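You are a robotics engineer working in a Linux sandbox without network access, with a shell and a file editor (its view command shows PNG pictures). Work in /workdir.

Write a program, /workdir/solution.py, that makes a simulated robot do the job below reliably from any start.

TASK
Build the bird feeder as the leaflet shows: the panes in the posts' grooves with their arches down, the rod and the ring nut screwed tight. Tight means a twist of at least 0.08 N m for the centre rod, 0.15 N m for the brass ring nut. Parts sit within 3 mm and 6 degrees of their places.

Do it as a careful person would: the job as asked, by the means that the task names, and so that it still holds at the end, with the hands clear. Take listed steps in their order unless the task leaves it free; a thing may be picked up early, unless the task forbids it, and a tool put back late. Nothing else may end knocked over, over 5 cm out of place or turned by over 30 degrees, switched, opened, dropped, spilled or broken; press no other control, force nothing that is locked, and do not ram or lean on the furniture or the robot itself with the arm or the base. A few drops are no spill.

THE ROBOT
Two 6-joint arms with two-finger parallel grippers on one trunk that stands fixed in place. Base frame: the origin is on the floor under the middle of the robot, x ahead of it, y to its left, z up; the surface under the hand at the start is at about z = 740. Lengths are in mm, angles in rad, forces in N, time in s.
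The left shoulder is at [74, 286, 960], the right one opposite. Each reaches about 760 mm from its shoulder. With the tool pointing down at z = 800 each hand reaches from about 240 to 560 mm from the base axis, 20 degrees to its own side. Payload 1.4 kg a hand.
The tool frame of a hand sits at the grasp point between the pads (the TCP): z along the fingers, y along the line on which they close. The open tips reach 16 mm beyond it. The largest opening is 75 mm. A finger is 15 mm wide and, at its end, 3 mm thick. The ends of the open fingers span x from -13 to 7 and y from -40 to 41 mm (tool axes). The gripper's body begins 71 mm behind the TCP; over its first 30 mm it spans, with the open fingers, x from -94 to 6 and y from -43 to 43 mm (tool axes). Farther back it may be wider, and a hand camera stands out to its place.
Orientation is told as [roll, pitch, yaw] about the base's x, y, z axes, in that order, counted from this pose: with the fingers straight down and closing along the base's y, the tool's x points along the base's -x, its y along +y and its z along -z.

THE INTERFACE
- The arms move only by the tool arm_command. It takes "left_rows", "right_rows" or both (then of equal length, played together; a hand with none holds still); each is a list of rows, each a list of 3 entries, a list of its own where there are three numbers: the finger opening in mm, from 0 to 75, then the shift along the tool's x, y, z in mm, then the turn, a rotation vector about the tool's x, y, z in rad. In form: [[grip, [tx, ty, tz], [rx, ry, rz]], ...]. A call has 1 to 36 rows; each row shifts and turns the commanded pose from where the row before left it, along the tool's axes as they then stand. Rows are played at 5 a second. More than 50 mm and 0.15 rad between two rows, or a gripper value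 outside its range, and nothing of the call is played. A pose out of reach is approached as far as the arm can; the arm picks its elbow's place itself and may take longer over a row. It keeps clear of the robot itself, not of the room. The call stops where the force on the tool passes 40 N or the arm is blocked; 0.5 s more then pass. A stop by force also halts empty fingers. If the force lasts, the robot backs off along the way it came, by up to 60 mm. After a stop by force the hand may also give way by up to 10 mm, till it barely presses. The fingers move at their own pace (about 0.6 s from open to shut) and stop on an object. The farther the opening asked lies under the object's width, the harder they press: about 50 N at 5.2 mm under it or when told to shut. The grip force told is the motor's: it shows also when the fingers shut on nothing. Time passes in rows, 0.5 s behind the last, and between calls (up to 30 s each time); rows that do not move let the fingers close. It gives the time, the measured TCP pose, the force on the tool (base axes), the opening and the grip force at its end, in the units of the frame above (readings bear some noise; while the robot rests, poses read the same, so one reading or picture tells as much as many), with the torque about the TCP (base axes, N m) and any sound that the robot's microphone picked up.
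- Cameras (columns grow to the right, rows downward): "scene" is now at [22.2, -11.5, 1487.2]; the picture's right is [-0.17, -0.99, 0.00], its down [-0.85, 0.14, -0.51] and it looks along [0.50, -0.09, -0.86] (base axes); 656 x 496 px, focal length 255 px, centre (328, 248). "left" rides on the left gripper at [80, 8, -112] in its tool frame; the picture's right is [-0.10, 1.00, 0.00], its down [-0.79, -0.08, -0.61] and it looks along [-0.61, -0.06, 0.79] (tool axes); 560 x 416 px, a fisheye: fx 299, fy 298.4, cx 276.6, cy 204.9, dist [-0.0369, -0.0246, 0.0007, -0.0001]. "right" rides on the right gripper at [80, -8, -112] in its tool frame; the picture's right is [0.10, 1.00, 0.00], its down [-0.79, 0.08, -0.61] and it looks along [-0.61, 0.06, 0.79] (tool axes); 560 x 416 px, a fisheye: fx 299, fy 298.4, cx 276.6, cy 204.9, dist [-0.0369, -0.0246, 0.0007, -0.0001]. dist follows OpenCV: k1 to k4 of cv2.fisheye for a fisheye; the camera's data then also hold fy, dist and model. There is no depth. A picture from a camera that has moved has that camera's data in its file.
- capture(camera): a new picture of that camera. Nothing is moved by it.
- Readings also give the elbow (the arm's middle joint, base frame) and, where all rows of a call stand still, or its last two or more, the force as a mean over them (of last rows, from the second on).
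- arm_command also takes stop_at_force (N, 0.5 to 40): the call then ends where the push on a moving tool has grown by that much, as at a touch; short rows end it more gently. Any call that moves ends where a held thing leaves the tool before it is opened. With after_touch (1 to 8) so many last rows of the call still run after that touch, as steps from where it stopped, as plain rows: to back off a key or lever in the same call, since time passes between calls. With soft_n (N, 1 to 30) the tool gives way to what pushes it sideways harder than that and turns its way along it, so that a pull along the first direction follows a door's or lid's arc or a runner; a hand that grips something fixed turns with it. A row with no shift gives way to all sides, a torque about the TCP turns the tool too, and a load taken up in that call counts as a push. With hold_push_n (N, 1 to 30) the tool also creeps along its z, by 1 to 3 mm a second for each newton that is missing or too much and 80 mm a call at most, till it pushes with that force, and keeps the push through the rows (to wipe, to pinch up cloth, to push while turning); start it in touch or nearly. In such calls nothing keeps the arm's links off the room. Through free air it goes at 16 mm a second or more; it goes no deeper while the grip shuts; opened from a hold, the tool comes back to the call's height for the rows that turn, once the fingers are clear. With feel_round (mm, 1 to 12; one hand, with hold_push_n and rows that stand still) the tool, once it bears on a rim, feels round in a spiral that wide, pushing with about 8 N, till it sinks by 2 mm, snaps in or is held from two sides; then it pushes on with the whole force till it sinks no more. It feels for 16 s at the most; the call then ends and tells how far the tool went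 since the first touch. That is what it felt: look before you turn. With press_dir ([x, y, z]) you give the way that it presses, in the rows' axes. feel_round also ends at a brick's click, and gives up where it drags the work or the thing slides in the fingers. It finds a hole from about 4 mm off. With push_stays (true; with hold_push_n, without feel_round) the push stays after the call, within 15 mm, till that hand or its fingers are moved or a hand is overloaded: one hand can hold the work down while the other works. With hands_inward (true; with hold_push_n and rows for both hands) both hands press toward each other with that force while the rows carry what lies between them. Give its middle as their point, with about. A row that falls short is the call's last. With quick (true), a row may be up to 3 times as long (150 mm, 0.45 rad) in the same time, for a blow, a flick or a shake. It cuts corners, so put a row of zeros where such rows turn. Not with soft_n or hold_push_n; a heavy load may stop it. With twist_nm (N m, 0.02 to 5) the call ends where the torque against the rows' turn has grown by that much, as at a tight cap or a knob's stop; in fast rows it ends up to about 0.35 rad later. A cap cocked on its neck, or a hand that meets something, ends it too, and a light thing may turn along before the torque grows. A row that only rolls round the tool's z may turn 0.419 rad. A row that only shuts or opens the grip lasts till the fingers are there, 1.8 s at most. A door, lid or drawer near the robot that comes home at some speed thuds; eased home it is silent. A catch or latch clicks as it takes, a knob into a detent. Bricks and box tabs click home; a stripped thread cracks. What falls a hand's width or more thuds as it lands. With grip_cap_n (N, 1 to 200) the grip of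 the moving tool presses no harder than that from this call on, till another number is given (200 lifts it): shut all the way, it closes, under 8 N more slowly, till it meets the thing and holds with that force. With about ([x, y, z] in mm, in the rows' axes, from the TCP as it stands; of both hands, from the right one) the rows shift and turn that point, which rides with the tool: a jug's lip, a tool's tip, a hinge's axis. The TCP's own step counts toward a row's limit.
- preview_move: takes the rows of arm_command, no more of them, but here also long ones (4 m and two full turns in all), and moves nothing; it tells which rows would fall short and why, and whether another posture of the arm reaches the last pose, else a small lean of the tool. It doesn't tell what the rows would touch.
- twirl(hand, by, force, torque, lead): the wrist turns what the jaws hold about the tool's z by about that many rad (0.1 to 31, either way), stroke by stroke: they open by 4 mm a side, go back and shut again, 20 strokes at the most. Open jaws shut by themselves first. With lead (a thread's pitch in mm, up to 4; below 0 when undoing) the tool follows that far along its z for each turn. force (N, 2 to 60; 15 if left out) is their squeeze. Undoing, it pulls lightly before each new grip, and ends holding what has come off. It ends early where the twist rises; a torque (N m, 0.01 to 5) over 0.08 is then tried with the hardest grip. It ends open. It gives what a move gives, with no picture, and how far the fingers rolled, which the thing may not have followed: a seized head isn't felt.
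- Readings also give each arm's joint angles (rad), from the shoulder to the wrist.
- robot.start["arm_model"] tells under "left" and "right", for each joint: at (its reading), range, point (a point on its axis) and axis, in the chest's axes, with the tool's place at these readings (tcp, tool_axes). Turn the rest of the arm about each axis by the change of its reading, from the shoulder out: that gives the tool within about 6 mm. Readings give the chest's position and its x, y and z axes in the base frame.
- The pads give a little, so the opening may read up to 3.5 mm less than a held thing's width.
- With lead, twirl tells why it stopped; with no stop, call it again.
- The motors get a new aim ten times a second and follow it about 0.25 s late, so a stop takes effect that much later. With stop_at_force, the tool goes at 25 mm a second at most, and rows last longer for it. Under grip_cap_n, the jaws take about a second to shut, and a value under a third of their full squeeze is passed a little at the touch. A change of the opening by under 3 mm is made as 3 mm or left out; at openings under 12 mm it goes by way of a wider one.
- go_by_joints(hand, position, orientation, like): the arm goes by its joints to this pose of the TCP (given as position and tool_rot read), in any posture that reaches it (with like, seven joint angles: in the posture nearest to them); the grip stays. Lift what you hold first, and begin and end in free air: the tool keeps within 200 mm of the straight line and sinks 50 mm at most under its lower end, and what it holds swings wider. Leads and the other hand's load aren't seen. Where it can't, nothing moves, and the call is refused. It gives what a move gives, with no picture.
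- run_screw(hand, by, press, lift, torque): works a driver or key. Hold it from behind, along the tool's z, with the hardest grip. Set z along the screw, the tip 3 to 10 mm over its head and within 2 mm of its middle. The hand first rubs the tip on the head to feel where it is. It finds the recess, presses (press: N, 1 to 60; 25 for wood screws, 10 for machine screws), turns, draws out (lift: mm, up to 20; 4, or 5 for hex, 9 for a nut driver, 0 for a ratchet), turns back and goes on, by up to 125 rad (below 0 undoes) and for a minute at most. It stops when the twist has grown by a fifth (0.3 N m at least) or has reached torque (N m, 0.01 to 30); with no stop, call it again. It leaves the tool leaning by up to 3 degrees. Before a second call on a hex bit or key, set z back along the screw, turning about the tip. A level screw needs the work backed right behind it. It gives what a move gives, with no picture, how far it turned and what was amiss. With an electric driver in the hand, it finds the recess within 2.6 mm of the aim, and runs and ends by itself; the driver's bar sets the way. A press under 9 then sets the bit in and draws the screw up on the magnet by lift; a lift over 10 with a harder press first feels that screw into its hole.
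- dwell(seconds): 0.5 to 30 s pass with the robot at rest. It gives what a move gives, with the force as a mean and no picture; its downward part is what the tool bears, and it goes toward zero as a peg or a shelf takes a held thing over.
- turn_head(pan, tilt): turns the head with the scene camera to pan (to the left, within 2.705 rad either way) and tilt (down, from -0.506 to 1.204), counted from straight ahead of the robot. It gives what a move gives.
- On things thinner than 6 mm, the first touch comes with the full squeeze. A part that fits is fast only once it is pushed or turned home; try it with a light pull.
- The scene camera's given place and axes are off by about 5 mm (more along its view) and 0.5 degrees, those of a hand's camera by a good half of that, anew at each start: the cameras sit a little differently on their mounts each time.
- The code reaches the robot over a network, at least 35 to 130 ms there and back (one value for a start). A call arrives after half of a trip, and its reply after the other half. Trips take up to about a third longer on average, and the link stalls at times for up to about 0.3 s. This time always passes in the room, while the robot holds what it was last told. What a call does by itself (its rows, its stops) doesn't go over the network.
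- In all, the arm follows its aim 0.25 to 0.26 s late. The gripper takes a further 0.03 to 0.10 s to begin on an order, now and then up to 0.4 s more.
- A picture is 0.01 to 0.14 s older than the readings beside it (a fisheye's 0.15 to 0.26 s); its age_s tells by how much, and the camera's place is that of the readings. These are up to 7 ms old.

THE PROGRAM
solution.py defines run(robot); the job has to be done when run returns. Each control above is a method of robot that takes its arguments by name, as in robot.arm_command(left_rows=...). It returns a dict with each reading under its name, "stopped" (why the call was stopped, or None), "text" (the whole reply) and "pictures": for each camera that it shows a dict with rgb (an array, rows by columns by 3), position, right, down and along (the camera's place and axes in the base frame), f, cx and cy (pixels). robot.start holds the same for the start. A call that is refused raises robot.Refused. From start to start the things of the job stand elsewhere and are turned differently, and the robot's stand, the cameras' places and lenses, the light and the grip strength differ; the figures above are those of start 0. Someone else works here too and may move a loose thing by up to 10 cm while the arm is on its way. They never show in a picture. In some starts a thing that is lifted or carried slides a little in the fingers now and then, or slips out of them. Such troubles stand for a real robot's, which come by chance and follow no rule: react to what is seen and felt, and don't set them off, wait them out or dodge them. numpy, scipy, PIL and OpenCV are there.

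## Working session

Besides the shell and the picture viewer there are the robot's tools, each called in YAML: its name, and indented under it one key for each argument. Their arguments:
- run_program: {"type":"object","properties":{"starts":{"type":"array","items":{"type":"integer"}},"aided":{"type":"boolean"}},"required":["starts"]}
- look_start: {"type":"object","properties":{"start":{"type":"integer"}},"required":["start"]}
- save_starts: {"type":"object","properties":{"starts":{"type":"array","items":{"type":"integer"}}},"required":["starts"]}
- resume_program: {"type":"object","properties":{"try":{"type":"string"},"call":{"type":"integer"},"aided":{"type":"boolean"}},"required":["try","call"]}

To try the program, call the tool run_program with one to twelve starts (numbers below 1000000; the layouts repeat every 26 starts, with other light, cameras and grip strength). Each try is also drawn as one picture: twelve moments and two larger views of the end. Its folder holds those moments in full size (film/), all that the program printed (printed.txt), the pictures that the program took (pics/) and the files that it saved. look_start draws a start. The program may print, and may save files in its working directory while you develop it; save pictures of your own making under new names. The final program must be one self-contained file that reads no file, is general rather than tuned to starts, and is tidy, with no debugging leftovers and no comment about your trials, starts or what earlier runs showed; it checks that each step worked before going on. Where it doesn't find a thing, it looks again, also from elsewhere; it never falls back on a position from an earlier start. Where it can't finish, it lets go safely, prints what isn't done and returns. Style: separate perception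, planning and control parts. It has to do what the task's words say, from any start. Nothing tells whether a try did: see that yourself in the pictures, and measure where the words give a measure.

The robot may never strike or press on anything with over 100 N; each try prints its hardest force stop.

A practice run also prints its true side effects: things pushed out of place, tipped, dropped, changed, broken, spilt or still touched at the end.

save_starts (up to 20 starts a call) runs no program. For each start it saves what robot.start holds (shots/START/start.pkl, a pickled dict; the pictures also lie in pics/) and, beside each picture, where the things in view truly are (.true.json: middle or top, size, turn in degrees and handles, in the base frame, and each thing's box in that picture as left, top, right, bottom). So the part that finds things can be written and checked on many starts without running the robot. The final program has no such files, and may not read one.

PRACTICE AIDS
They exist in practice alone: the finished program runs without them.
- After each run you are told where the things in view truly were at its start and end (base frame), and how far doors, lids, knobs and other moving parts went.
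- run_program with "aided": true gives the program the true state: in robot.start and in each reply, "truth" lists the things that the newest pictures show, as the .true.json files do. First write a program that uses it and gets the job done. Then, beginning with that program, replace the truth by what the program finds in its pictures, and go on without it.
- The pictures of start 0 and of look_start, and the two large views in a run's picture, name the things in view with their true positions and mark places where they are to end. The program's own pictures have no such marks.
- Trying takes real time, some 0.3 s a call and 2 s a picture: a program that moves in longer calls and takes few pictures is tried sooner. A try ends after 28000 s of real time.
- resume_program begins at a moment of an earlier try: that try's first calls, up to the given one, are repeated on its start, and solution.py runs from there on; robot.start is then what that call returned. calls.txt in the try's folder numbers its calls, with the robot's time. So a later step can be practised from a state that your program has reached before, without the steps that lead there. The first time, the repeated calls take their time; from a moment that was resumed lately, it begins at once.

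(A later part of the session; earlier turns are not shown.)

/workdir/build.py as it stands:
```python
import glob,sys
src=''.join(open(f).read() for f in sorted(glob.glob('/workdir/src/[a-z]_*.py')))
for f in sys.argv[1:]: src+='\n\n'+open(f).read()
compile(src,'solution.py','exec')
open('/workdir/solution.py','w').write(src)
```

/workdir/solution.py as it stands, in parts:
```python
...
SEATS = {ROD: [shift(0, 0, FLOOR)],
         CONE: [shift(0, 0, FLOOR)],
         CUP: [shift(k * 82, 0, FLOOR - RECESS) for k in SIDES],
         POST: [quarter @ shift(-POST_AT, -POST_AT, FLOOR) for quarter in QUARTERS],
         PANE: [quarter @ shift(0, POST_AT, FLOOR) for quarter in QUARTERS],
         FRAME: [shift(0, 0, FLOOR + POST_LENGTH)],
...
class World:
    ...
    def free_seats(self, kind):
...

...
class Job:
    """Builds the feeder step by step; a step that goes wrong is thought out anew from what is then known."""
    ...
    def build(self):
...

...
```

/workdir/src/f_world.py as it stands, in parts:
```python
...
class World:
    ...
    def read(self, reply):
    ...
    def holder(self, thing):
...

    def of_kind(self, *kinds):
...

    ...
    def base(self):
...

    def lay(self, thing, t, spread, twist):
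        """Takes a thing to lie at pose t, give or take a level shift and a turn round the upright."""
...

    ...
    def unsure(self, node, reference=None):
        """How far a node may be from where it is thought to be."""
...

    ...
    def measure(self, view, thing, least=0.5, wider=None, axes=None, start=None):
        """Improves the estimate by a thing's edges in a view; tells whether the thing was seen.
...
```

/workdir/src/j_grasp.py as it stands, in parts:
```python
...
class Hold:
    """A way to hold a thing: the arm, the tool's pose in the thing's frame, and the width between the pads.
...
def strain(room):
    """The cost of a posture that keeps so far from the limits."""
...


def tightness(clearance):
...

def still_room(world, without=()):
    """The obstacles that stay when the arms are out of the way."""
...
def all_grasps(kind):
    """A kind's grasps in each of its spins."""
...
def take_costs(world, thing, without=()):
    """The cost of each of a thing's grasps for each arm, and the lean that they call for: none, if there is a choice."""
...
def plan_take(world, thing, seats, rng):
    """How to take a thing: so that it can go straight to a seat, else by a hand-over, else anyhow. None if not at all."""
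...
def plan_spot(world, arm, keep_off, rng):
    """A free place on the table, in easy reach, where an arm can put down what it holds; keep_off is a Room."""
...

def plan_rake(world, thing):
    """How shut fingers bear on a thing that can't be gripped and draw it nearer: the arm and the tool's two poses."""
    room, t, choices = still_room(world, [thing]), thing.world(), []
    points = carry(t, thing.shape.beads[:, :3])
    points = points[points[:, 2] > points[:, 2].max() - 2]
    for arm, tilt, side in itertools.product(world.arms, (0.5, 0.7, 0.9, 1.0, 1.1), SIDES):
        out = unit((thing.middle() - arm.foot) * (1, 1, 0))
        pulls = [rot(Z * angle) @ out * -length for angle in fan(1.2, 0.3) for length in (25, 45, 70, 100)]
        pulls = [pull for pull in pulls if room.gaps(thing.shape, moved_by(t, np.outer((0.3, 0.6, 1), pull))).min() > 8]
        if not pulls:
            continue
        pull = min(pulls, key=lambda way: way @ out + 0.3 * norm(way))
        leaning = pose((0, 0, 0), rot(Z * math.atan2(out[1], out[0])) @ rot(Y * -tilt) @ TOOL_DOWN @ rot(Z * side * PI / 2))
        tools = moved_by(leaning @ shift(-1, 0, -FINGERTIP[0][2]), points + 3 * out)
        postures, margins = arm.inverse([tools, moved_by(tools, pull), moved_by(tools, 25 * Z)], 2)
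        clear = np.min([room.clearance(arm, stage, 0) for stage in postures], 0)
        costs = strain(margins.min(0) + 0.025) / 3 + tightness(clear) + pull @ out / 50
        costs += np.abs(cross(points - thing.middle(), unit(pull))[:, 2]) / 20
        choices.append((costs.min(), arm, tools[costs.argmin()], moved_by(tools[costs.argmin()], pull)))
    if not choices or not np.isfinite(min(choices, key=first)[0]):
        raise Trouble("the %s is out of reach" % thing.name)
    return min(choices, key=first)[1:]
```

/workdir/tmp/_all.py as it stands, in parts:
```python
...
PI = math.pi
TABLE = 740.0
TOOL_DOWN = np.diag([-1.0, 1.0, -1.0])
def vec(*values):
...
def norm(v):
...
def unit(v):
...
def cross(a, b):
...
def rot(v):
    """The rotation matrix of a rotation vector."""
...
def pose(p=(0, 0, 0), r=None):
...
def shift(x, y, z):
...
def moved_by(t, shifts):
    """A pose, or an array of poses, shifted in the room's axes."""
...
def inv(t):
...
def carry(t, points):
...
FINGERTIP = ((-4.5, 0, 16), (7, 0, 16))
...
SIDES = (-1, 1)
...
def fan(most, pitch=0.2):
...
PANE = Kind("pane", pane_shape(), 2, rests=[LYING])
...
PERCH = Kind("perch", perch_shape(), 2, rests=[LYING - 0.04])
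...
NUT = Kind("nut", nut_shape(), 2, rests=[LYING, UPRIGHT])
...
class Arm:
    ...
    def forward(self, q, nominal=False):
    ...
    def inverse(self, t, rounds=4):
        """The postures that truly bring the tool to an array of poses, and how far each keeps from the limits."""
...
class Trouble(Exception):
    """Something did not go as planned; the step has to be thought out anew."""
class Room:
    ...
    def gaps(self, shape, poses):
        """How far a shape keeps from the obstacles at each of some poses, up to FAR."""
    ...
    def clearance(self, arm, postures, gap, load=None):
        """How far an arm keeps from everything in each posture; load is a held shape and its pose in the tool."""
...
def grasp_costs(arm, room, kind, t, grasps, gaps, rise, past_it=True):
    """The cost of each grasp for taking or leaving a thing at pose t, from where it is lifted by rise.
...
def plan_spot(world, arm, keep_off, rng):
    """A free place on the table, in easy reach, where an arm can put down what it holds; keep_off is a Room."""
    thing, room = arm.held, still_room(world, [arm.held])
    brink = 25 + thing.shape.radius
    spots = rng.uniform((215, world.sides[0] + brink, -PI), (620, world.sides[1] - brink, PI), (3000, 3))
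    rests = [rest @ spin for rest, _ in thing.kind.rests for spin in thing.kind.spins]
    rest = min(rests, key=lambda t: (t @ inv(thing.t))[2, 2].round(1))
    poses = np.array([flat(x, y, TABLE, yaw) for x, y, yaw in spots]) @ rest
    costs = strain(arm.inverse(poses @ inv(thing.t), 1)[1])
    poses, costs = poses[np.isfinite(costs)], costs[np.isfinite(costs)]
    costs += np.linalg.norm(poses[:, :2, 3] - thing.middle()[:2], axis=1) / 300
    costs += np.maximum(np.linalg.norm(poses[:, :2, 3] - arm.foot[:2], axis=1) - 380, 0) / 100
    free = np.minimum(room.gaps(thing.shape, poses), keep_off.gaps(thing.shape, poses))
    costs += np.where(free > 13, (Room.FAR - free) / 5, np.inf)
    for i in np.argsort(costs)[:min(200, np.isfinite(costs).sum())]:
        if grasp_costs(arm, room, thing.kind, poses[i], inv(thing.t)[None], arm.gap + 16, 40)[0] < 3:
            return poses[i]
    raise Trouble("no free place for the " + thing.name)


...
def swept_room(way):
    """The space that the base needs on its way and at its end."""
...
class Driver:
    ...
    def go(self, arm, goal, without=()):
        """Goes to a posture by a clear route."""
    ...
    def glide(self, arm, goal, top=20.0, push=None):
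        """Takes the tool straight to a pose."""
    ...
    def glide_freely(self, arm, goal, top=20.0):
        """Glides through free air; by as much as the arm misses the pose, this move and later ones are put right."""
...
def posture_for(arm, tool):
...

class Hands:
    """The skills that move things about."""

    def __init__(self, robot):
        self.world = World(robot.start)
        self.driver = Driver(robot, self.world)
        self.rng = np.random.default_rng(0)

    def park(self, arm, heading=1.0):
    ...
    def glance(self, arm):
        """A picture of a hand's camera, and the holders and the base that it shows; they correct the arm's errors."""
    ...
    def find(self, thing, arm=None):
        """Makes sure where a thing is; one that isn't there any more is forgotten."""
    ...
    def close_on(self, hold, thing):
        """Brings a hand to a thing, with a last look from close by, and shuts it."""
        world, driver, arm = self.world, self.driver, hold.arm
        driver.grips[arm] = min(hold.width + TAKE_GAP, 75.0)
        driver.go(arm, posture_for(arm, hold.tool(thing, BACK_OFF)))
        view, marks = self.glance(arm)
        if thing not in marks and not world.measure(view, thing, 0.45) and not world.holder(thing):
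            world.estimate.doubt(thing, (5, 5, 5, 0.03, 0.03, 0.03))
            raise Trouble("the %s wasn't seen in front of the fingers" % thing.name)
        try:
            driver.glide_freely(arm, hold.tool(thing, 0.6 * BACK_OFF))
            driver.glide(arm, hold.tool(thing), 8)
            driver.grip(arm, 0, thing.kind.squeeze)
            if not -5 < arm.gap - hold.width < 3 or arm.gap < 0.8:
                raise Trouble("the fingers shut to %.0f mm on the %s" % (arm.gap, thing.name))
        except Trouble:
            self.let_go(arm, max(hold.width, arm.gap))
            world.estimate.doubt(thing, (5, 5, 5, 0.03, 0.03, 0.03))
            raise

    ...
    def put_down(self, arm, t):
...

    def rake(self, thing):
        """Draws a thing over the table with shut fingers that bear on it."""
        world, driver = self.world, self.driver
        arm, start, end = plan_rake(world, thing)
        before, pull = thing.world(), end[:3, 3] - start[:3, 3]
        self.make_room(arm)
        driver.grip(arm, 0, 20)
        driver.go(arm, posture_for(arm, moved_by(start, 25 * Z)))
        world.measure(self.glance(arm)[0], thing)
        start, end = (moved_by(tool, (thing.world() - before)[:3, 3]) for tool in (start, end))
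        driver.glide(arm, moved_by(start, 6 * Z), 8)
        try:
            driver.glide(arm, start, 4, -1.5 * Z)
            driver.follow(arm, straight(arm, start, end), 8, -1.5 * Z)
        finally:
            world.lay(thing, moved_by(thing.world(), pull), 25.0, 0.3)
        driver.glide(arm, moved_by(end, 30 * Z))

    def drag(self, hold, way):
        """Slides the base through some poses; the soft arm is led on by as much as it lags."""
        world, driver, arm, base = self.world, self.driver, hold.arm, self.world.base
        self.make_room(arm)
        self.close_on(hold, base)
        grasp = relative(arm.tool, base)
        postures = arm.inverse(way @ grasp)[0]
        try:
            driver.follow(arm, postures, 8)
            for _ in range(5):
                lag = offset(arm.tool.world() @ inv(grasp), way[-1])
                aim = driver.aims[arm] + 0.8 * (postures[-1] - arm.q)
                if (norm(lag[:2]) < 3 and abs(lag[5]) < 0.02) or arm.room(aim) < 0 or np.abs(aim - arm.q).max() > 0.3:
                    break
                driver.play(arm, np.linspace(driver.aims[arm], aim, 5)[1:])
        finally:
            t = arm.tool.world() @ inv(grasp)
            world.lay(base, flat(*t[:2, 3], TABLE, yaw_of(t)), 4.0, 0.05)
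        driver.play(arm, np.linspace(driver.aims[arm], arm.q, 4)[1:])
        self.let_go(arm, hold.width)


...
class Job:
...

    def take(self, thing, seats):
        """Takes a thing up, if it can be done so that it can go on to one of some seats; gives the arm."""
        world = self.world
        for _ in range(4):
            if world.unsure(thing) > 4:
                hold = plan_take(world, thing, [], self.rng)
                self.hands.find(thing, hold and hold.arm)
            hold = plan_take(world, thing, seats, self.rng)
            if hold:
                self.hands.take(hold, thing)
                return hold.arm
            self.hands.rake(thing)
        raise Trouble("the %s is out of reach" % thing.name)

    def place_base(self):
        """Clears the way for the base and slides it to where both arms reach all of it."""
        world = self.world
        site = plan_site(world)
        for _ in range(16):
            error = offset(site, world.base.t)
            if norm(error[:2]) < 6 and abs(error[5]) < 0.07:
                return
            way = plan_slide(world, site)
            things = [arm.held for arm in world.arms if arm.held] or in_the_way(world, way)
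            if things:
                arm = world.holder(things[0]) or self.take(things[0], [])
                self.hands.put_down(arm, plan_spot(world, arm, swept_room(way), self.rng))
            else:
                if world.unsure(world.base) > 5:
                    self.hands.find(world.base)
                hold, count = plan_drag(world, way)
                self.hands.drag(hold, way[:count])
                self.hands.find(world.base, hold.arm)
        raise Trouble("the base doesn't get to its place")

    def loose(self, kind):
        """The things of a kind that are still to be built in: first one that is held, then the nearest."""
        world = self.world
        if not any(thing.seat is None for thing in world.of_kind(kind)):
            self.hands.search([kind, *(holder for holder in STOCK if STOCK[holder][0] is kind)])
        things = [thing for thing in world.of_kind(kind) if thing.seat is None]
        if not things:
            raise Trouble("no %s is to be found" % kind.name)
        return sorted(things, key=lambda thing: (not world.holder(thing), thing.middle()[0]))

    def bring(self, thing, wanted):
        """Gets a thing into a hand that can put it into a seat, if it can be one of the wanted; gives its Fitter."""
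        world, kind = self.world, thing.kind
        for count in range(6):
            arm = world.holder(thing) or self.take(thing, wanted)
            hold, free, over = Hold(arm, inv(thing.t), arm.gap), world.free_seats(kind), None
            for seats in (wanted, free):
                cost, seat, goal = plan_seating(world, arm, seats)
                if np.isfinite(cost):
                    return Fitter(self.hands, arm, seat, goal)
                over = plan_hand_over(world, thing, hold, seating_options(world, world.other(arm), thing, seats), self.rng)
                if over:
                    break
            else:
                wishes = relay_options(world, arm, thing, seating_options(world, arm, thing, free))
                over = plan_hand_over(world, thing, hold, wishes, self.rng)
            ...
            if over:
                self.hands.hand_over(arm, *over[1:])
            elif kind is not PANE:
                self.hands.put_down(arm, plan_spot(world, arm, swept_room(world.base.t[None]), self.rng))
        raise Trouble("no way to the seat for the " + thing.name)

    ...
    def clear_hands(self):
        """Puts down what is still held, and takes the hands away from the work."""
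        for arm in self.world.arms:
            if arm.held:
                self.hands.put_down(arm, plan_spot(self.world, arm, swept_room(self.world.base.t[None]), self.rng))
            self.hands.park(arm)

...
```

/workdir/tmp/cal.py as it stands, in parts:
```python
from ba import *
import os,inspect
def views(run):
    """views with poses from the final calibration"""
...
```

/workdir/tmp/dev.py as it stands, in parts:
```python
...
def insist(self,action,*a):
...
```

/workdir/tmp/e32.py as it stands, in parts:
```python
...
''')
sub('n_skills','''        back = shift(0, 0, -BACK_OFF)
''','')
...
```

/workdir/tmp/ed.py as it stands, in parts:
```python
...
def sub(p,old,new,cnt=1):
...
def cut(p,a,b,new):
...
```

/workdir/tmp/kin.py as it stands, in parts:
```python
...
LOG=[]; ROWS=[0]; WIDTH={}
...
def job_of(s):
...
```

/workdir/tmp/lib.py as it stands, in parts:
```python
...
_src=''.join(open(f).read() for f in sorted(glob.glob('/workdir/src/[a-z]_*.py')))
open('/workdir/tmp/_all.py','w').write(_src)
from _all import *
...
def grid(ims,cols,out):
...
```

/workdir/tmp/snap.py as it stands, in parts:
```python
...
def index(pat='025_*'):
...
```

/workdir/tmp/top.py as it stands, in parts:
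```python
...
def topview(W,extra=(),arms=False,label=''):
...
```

```bash
cd /workdir/tmp; cat ed.py; cat > e36.py <<'E'
from ed import *
s=open('/workdir/src/j_grasp.py').read()
s=s[:s.index('def plan_rake(')]+'''def plan_pull(world, arm, thing):
    """Which way and how far a thing can be drawn towards an arm, and the point of its outline to draw it by."""
    room, t, out = still_room(world, [thing]), thing.world(), unit((thing.middle() - arm.foot) * (1, 1, 0))
    pulls = [rot(Z * angle) @ out * -length for angle in fan(1.2, 0.3) for length in (25, 45, 70, 100)]
    pulls = [pull for pull in pulls if room.gaps(thing.shape, moved_by(t, np.outer((0.3, 0.6, 1), pull))).min() > 8]
    pull = min(pulls or [-25 * out], key=lambda way: way @ out + 0.3 * norm(way))
    beads, back = carry(t, thing.shape.beads[:, :3]), -unit(pull)
    middle = beads.mean(0)
    behind = ((beads - middle) @ back + thing.shape.beads[:, 3])[np.abs(cross(beads - middle, back)[:, 2]) < 15].max(initial=0)
    return pull, middle + behind * back


def plan_rake(world, hold, stick, thing, rng):
    """How a part in a hand goes down behind a thing and draws it nearer: (cost, the tool's first pose, its way)."""
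    arm, beads, count = hold.arm, stick.shape.beads, 600
    pull, rear = plan_pull(world, arm, thing)
    back, load = -unit(pull), (stick.shape, inv(hold.grasp))
    angles = rng.uniform((-0.6, -1.7, -PI), (0.6, -0.4, PI), (count, 3))
    angles[:, 0] += math.atan2(rear[1] - arm.foot[1], rear[0] - arm.foot[0])
    tools = np.tile(pose(), (count, 1, 1))
    tools[:, :3, :3] = Rotation.from_euler("ZYZ", angles).as_matrix() @ TOOL_DOWN
    points = carry(load[1], beads[:, :3]) @ tools[:, :3, :3].transpose(0, 2, 1)
    low = (points[..., 2] - beads[:, 3]).argmin(1)
    tips = points[np.arange(count), low]
    tools[:, :3, 3] = vec(*rear[:2], TABLE + 2.5) + 12 * back + beads[low, 3:] * (back + Z) - tips
    way = pull - 12 * back
    postures, margins = arm.inverse([moved_by(tools, by) for by in (0 * Z, 45 * Z, way / 2, way)], 1)
    costs = strain(margins.min(0)) + np.maximum((points @ back).max(1) - tips @ back - 8, 0) / 10
    rows = np.argsort(costs)[:min(60, np.isfinite(costs).sum())]
    if not len(rows):
        return np.inf, None, way
    rooms = [still_room(world, [stick])] * 2 + [still_room(world, [stick, thing])] * 2
    clear = np.min([np.minimum(room.clearance(arm, stage[rows], hold.width) - 2, room.gaps(load[0], tool @ load[1]) - 3)
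                    for room, stage, tool in zip(rooms, postures, arm.forward(postures[:, rows]))], 0)
    costs = costs[rows] + 3 * tightness(clear)
    return costs.min(), tools[rows[costs.argmin()]], way


def plan_stick(world, thing, rng):
    """Another loose part, and the hold on it, with which a thing can be raked."""
    choices = [(np.inf, None, None)]
    for stick in world.of_kind(PERCH, NUT):
        if stick is not thing and stick.seat is None and min(choices, key=first)[0] > 3:
            kind, takes = stick.kind, take_costs(world, stick)[0]
            takes += rng.uniform(0, 0.3, takes.shape) - np.abs(kind.grasps[:, 0, 3]) / 60
            for arm, costs in zip(world.arms, takes):
                for i in zip(*np.unravel_index(np.argsort(costs, None)[:min(5, np.isfinite(costs).sum())], costs.shape)):
                    hold = Hold(arm, all_grasps(kind)[i], kind.widths[i[1]])
                    choices.append((costs[i] + plan_rake(world, hold, stick, thing, rng)[0], stick, hold))
    if not np.isfinite(min(choices, key=first)[0]):
        raise Trouble("the %s is out of reach" % thing.name)
    return min(choices, key=first)[1:]
'''
open('/workdir/src/j_grasp.py','w').write(s)
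cut('n_skills','    def rake(self, thing):','    def drag(self','''    def rake(self, arm, thing):
        """Draws a thing over the table with the part that an arm holds."""
        world, driver, before = self.world, self.driver, thing.middle()
        cost, start, way = plan_rake(world, Hold(arm, inv(arm.held.t), arm.gap), arm.held, thing, self.rng)
        if not np.isfinite(cost):
            raise Trouble("the %s can't be raked" % thing.name)
        driver.go(arm, posture_for(arm, moved_by(start, 45 * Z)))
        world.measure(self.glance(arm)[0], thing)
        start = moved_by(start, (thing.middle() - before) * (1, 1, 0))
        driver.glide_freely(arm, moved_by(start, 10 * Z), 8)
        try:
            driver.glide(arm, start, 6)
            driver.glide(arm, moved_by(start, way), 8)
        finally:
            world.lay(thing, moved_by(thing.world(), 0.8 * way), 25.0, 0.5)
        driver.glide(arm, moved_by(start, 0.9 * way + 45 * Z), 8)

''')
sub('n_skills','''            driver.glide(arm, hold.tool(thing), 8)
''','''            driver.glide(arm, dipped(hold.tool(thing), driver.grips[arm]), 8)
''')
sub('n_skills','''class Hands:''','''def dipped(tool, gap):
    """A pose in which fingertips that come near the table all but touch it, and so get under a low thing's middle."""
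    height = min(carry(tool @ shift(0, side * gap / 2, 0), FINGERTIP)[:, 2].min() for side in SIDES) - TABLE
    return moved_by(tool, -np.clip(height - 1, 0, 2.5) * Z) if height < 5.5 else tool


class Hands:''')
cut('p_job','    def take(self, thing, seats):','    def place_base','''    def make_sure(self, thing):
        if self.world.unsure(thing) > 4:
            hold = plan_take(self.world, thing, [], self.rng)
            self.hands.find(thing, hold and hold.arm)

    def empty_hands(self):
        for arm in self.world.arms:
            if arm.held:
                self.hands.put_down(arm, plan_spot(self.world, arm, swept_room(self.world.base.t[None]), self.rng))

    def take(self, thing, seats):
        """Takes a thing up, if it can be done so that it can go on to one of some seats; gives the arm.

        One that can't be gripped where it lies is first raked nearer.
        """
        for _ in range(4):
            self.make_sure(thing)
            self.empty_hands()
            hold = plan_take(self.world, thing, seats, self.rng)
            if hold:
                self.hands.take(hold, thing)
                return hold.arm
            self.make_sure(plan_stick(self.world, thing, self.rng)[0])
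            stick, hold = plan_stick(self.world, thing, self.rng)
            self.hands.take(hold, stick)
            self.hands.rake(hold.arm, thing)
        raise Trouble("the %s is out of reach" % thing.name)

''')
sub('p_job','''        """The things of a kind that are still to be built in: first one that is held, then the nearest."""''',
'''        """The things of a kind that are still to be built in: one that is held, those far out, then the nearest."""''')
sub('p_job','''        return sorted(things, key=lambda thing: (not world.holder(thing), thing.middle()[0]))''',
'''        return sorted(things, key=lambda thing: (not world.holder(thing), thing.middle()[0] < 690, thing.middle()[0]))''')
sub('p_job','''            elif kind is not PANE:
                self.hands.put_down(arm, plan_spot(world, arm, swept_room(world.base.t[None]), self.rng))''','''            elif kind is not PANE:
                self.empty_hands()''')
sub('p_job','''        for arm in self.world.arms:
            if arm.held:
                self.hands.put_down(arm, plan_spot(self.world, arm, swept_room(self.world.base.t[None]), self.rng))
            self.hands.park(arm)''','''        self.empty_hands()
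        for arm in self.world.arms:
            self.hands.park(arm)''')
E
python3 e36.py; grep -n "def of_kind" -A3 ../src/f_world.py; sed -n 1,60p ../src/b_shape.py
```

```text
def _p(p): return '/workdir/'+p if '.' in p else '/workdir/src/'+p+'.py'
def sub(p,old,new,cnt=1):
    p=_p(p); s=open(p).read(); assert old in s,(p,old[:60]); open(p,'w').write(s.replace(old,new,cnt))
def cut(p,a,b,new):
    p=_p(p); s=open(p).read(); i=s.index(a); j=s.index(b,i) if b else len(s); open(p,'w').write(s[:i]+new+s[j:])
65:    def of_kind(self, *kinds):
66-        return [thing for thing in self.things if thing.kind in kinds]
67-
68-    @property


# ======================================================================================================================
# Shapes
# ======================================================================================================================

LIT, BRINK, SKIN, ANY = range(4)


class Shape:
    """A thing's convex solids (for hiding and for collisions) and the edges by which it is found in pictures.

    A LIT edge borders a face that is brighter than what lies beyond it; so does a BRINK, which shows only while the
    next face is turned away. A SKIN edge is an outline with the thing's colour inside, an ANY edge one of any contrast.
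    """

    def __init__(self, colour, grain=8.0):
        self.colour, self.grain = colour, grain
        self.solids, self.rounds, self._edges = [], [], []

    def solid(self, corners):
        corners = np.asarray(corners, float)
        planes = np.unique(ConvexHull(corners).equations.round(5), axis=0)
        self.solids.append((planes, corners, self.grain))

    def line(self, a, b, face, other, kind, pitch=4.0):
        """An edge from a to b between a face and another, both given by their normals."""
        a, b = np.asarray(a, float), np.asarray(b, float)
        n = max(2, round(norm(b - a) / pitch))
        margin = min(0.3, 1.5 / norm(b - a))
        for s in np.linspace(margin, 1 - margin, n):
            self._edges.append(np.r_[a + s * (b - a), unit(b - a), unit(face), unit(other), kind])

    def square(self, x, y, z, half_x, half_y, hole=False, pitch=4.0):
        """The LIT border of a level face, or of a hole in it."""
        for d, e, half, length in ((X, Y, half_x, half_y), (Y, X, half_y, half_x)):
            for s in (-1, 1):
                middle = vec(x, y, z) + s * half * d
                self.line(middle - length * e, middle + length * e, Z, -s * d if hole else s * d, LIT, pitch)

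    def mortise(self, x, y, z, half, chamfer):
        """A square hole with a chamfer in a level face."""
        for (d, e), s in itertools.product(((X, Y), (Y, X)), (-1, 1)):
            low, high = vec(x, y, z - chamfer) + s * half * d, vec(x, y, z) + s * (half + chamfer) * d
            self.line(low - half * e, low + half * e, Z - s * d, -s * d, LIT, 2.4)
            self.line(high - half * e, high + half * e, Z, Z - s * d, BRINK, 2.4)

    def bore(self, t, radius, chamfer=0.0):
        """A round hole in the face that looks along the z of pose t."""
        if chamfer:
            self.circle(t @ shift(0, 0, -chamfer), radius, (-1, 1), (-1, 0), LIT)
            self.circle(t, radius + chamfer, (0, 1), (-1, 1), BRINK)
        else:
            self.circle(t, radius, (0, 1), (-1, 0), LIT)

    def circle(self, t, radius, face, other, kind):
        """A circle round the z of pose t between two faces, their normals given outward and along z."""
        for a in np.linspace(0, 2 * PI, int(np.clip(radius * 2.2 + 0.37, 12, 48)), endpoint=False):
            axes = np.array([t[:3, :3] @ vec(math.cos(a), math.sin(a), 0), t[:3, 2]])
            self._edges.append(np.r_[t[:3, 3] + radius * axes[0], cross(axes[1], axes[0]), unit(face @ axes),
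```

```bash
cd /workdir/tmp; python3 - <<'E'
from ed import *
sub('j_grasp',"""        if stick is not thing and stick.seat is None and min(choices, key=first)[0] > 3:""","""        if stick is not thing and stick.seat is None and not thing.parent and min(choices, key=first)[0] > 3:""")
E
grep CHECKPOINT ../runs/025_start10/dev.txt | tail -8; grep -n "class Thing" -A25 ../src/*.py | head -50; cat > q2.py <<'E'
from kin import *
from top import topview
ims=[]
for s in map(int,sys.argv[1:]):
    job=job_of(s); W=job.world; t0=time.process_time()
    far=max(W.of_kind(PERCH),key=lambda t:min(norm((t.middle()-a.foot)[:2]) for a in W.arms))
    stick,hold=plan_stick(W,far,job.rng); c,start,way=plan_rake(W,hold,stick,far,job.rng)
    T=start@inv(hold.grasp)
    print(s,far.middle().round(),stick.name,stick.middle().round(),hold.arm.name,hold.grasp[:3,3].round(),hold.grasp[:3,2].round(2),'cost %.2f'%c,start[:3,3].round(),'toolz',start[:3,2].round(2),'bar',T[:3,0].round(2),way.round(),'cpu %.1f'%(time.process_time()-t0))
    LOG.clear(); job.take(far,[]); print(''.join(LOG))
E
python3 q2.py 10 3 9 12 4 18
```

```text
 526 1112.2  CHECKPOINT pane
 565 1166.3  CHECKPOINT pane
 607 1223.1  CHECKPOINT pane
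 635 1268.8  CHECKPOINT frame
 673 1337.3  CHECKPOINT perch
 715 1419.9  CHECKPOINT perch
 765 1510.8  CHECKPOINT perch
 850 1672.2  CHECKPOINT failed
../src/f_world.py:3:class Thing(Node):
../src/f_world.py-4-    """A part or a holder. It has to be lifted by depth to come free; seat is its place once it is built in."""
../src/f_world.py-5-
../src/f_world.py-6-    def __init__(self, kind, t, parent=None, depth=0.0):
../src/f_world.py-7-        super().__init__(t, parent, kind.shape, kind.name)
../src/f_world.py-8-        self.kind, self.depth, self.seat = kind, depth, None
../src/f_world.py-9-
../src/f_world.py-10-    def middle(self):
../src/f_world.py-11-        return carry(self.world(), self.shape.middle)
../src/f_world.py-12-
../src/f_world.py-13-
../src/f_world.py-14-class World:
../src/f_world.py-15-    """The robot and the things as far as they are known, and how pictures improve on that."""
../src/f_world.py-16-
../src/f_world.py-17-    SLACK = vec(0.15, 0.15, 0.15, 0.001, 0.001, 0.001)
../src/f_world.py-18-    PLAY = vec(0.6, 0.6, 0.6, 0.0025, 0.0025, 0.0025)
../src/f_world.py-19-    SLIP = vec(7, 0.3, 7, 0.02, 0.2, 0.02)
../src/f_world.py-20-    NUDGE = vec(4, 4, 0.5, 0, 0, 0.03)
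../src/f_world.py-21-    ASTRAY = vec(10, 10, 10, 0.04, 0.04, 0.04)
../src/f_world.py-22-
../src/f_world.py-23-    def __init__(self, start):
../src/f_world.py-24-        self.estimate, self.things, self.zones, self.sides, self.refuted = Estimate(), [], [], None, []
../src/f_world.py-25-        self.left, self.right = self.arms = [Arm(name, start) for name in ("left", "right")]
../src/f_world.py-26-        self.plate = Node(pose(), None, plate_shape(), "plate")
../src/f_world.py-27-        self.head = Node(camera_pose(start["pictures"]["scene"]))
../src/f_world.py-28-        self.head_camera = Node(pose(), self.head)
10 [ 798. -259.  745.] perch [ 293. -506.  745.] right [17. 14. 20.] [ 0.16 -0.99  0.  ] cost 2.68 [ 799. -303.  795.] toolz [ 0.87 -0.38 -0.31] bar [ 0.05 -0.8   0.6 ] [-112.   -6.   -0.] cpu 1.2Traceback (most recent call last):
  File "/workdir/tmp/q2.py", line 10, in <module>
    LOG.clear(); job.take(far,[]); print(''.join(LOG))
                 ~~~~~~~~^^^^^^^^
  File "/workdir/tmp/_all.py", line 2835, in take
    self.empty_hands()
    ~~~~~~~~~~~~~~~~^^
  File "/workdir/tmp/_all.py", line 2826, in empty_hands
    self.hands.put_down(arm, plan_spot(self.world, arm, swept_room(self.world.base.t[None]), self.rng))
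                             ~~~~~~~~~^^^^^^^^^^^^^^^^^^^^^^^^^^^^^^^^^^^^^^^^^^^^^^^^^^^^^^^^^^^^^^^^
  File "/workdir/tmp/_all.py", line 2035, in plan_spot
    raise Trouble("no free place for the " + thing.name)
_all.Trouble: no free place for the perch
```

```bash
cd /workdir/tmp; python3 - <<'E'
from ed import *
sub('j_grasp',"""        if grasp_costs(arm, room, thing.kind, poses[i], inv(thing.t)[None], arm.gap + 16, 40)[0] < 3:""","""        if grasp_costs(arm, room, thing.kind, moved_by(poses[i], 3 * Z), inv(thing.t)[None], arm.gap + 16, 40)[0] < 3:""")
sub('j_grasp',"""    costs = strain(margins.min(0)) + np.maximum((points @ back).max(1) - tips @ back - 8, 0) / 10
""","""    costs = strain(margins.min(0)) + np.maximum((points @ back).max(1) - tips @ back - 8, 0) / 10
    costs += (TABLE + 100 - tools[:, 2, 3]) / 40
""")
E
python3 q2.py 10 3 9 12 4 18 2>&1 | tail -20
```

```text
10 [ 798. -259.  745.] perch [ 245. -323.  745.] right [-56.  14.  22.] [ 0.6  -0.79 -0.12] cost 0.83 [ 770. -242.  841.] toolz [ 0.93 -0.07 -0.35] bar [ 0.27 -0.2  -0.94] [-112.   -6.   -0.] cpu 2.0
 percR rakev percR rakev percR
3 [733. -83. 745.] perch [ 269. -532.  745.] right [35. 14.  2.] [ 0. -1.  0.] cost 2.34 [732. -84. 831.] toolz [0.81 0.59 0.  ] bar [ 0.14 -0.2   0.97] [-54. -17.  -0.] cpu 1.3
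 percR rakev percR rakev percR
9 [ 734. -120.  745.] perch [621.  35. 745.] right [54. 15. 22.] [-0.46 -0.88 -0.13] cost 1.32 [717. -91. 842.] toolz [ 0.84  0.29 -0.46] bar [-0.17  0.36  0.92] [-69. -44.  -0.] cpu 2.4
 percR rakev percR
Traceback (most recent call last):
  File "/workdir/tmp/q2.py", line 7, in <module>
    stick,hold=plan_stick(W,far,job.rng); c,start,way=plan_rake(W,hold,stick,far,job.rng)
               ~~~~~~~~~~^^^^^^^^^^^^^^^
  File "/workdir/tmp/_all.py", line 2089, in plan_stick
    raise Trouble("the %s is out of reach" % thing.name)
_all.Trouble: the perch is out of reach
```

```bash
cd /workdir/tmp; cat > q3.py <<'E'
from kin import *
from top import topview
ims=[]
for s in map(int,sys.argv[1:]):
    job=job_of(s); W=job.world; t0=time.process_time()
    far=max(W.of_kind(PERCH),key=lambda t:min(norm((t.middle()-a.foot)[:2]) for a in W.arms))
    try:
        stick,hold=plan_stick(W,far,job.rng); job.hands.take(hold,stick); job.hands.rake(hold.arm,far); job.make_sure(far); job.empty_hands()
    except Trouble as e: print(e)
    print(s,far.middle().round(),take_costs(W,far)[0].min())
    ims.append(topview(W,label=str(s)))
grid(ims,2,'o.png'); print(ims[0].shape)
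E
python3 q3.py 10 3 12 9
```

```text
10 [ 709. -264.  745.] inf
3 [690. -97. 745.] inf
the perch is out of reach
12 [754. -88. 745.] inf
9 [ 678. -155.  745.] 1.4460185016977307
(495, 825, 3)
```

View /workdir/tmp/o.png

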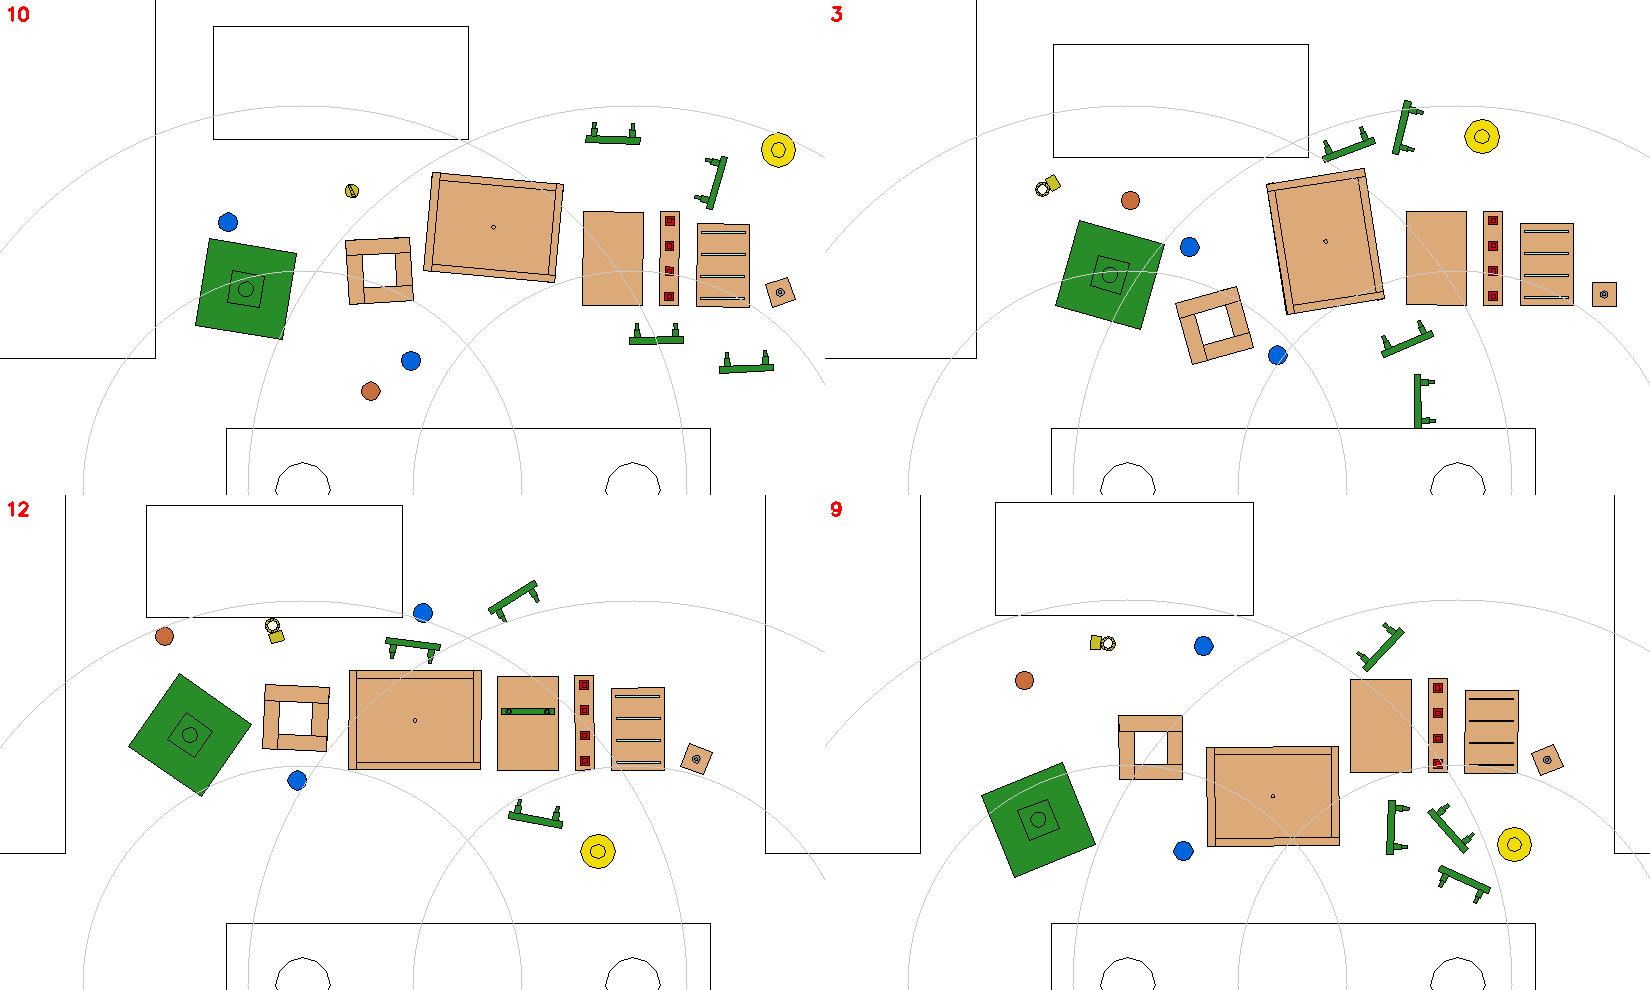

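```bash
cd /workdir/tmp; (timeout 560 python3 kin.py 3 10 > /tmp/k1.txt 2>&1 &); timeout 560 python3 kin.py 12 9 > /tmp/k2.txt 2>&1; sleep 20; cat /tmp/k1.txt /tmp/k2.txt
```

```text
Traceback (most recent call last):
  File "/workdir/tmp/kin.py", line 2, in <module>
    from cp import *
  File "/workdir/tmp/cp.py", line 1, in <module>
    from lib import *
  File "/workdir/tmp/lib.py", line 5, in <module>
    np.set_printoptions(precision=3,suppress=True,linewidth=200)
    ^^
NameError: name 'np' is not defined
```

```bash
cd /workdir/tmp; python3 - <<'E'
from ed import *
sub('tmp/lib.py',"open('/workdir/tmp/_all.py','w').write(_src)","import os\nif open('/workdir/tmp/_all.py').read()!=_src: open('/workdir/tmp/_all.%d'%os.getpid(),'w').write(_src); os.replace('/workdir/tmp/_all.%d'%os.getpid(),'/workdir/tmp/_all.py')")
E
echo ---; cat /tmp/k1.txt | tail -3; echo ---; cat /tmp/k2.txt | tail -3; ps aux | grep kin.py | head -4
```

```text
---
---
    np.set_printoptions(precision=3,suppress=True,linewidth=200)
    ^^
NameError: name 'np' is not defined
agent     8368  0.0  0.0   7696  3252 ?        S    22:23   0:00 timeout 560 python3 kin.py 3 10
agent     8397  0.0  0.0   4320  2660 ?        S    22:23   0:00 grep kin.py
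```

```bash
cd /workdir/tmp; timeout 560 python3 kin.py 12 9 > /tmp/k2.txt 2>&1; cat /tmp/k1.txt /tmp/k2.txt
```

```text
3 OK   framLv cupLv drag site[322.  -0.  -0.] rodR coneR cupL(blind) cupL postR postR postR postR paneR paneR paneR paneR framL percR> percR rakev percL> percR> percR roofL washL nutL> | sim 1063 cpu 150
10 OK   framLv cupLv drag site[336.   0.  90.] rodR coneR cupL cupL postR postR postR postR>> paneR paneR paneR paneR framL percR rakev percR rakev percR>(blind) percR>(blind) percR percR> roofL washL nutL | sim 1111 cpu 151
12 OK   percRv percLv drag site[336.  -0.  90.] rodR coneR cupL cupL postR postR postR postR>> paneR paneR paneR paneR>> framL percR rake [no free place for the perch@bring/take/empty_hands/plan_spot] percL percR>(blind) percR> roofL washL nutL> | sim 1083 cpu 130
9 OK   drag site[336.   0.  90.] rodR coneR cupR cupL postR postR postR postR>> paneR paneR paneR paneR> framL percR rakev percR> percL percR>(blind) percR roofL washL nutL> | sim 1081 cpu 143
```

```bash
cd /workdir; cat > tmp/x7.py <<'E'
def script(job,resumed):
    Job.TRIES=4
    if not resumed: return job.build()
    for kind in SEATS:
        while job.world.free_seats(kind): job.insist(job.install,kind)
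E
python3 build.py tmp/rec.py tmp/dev.py tmp/x7.py; python3 -m pyflakes solution.py 2>/dev/null | head; df -h /workdir | tail -1; du -sh runs; cp -r src /tmp/src_026
```

```text
/dev/vda        252G  6.6G   75G   9% /
2.9G	runs
```

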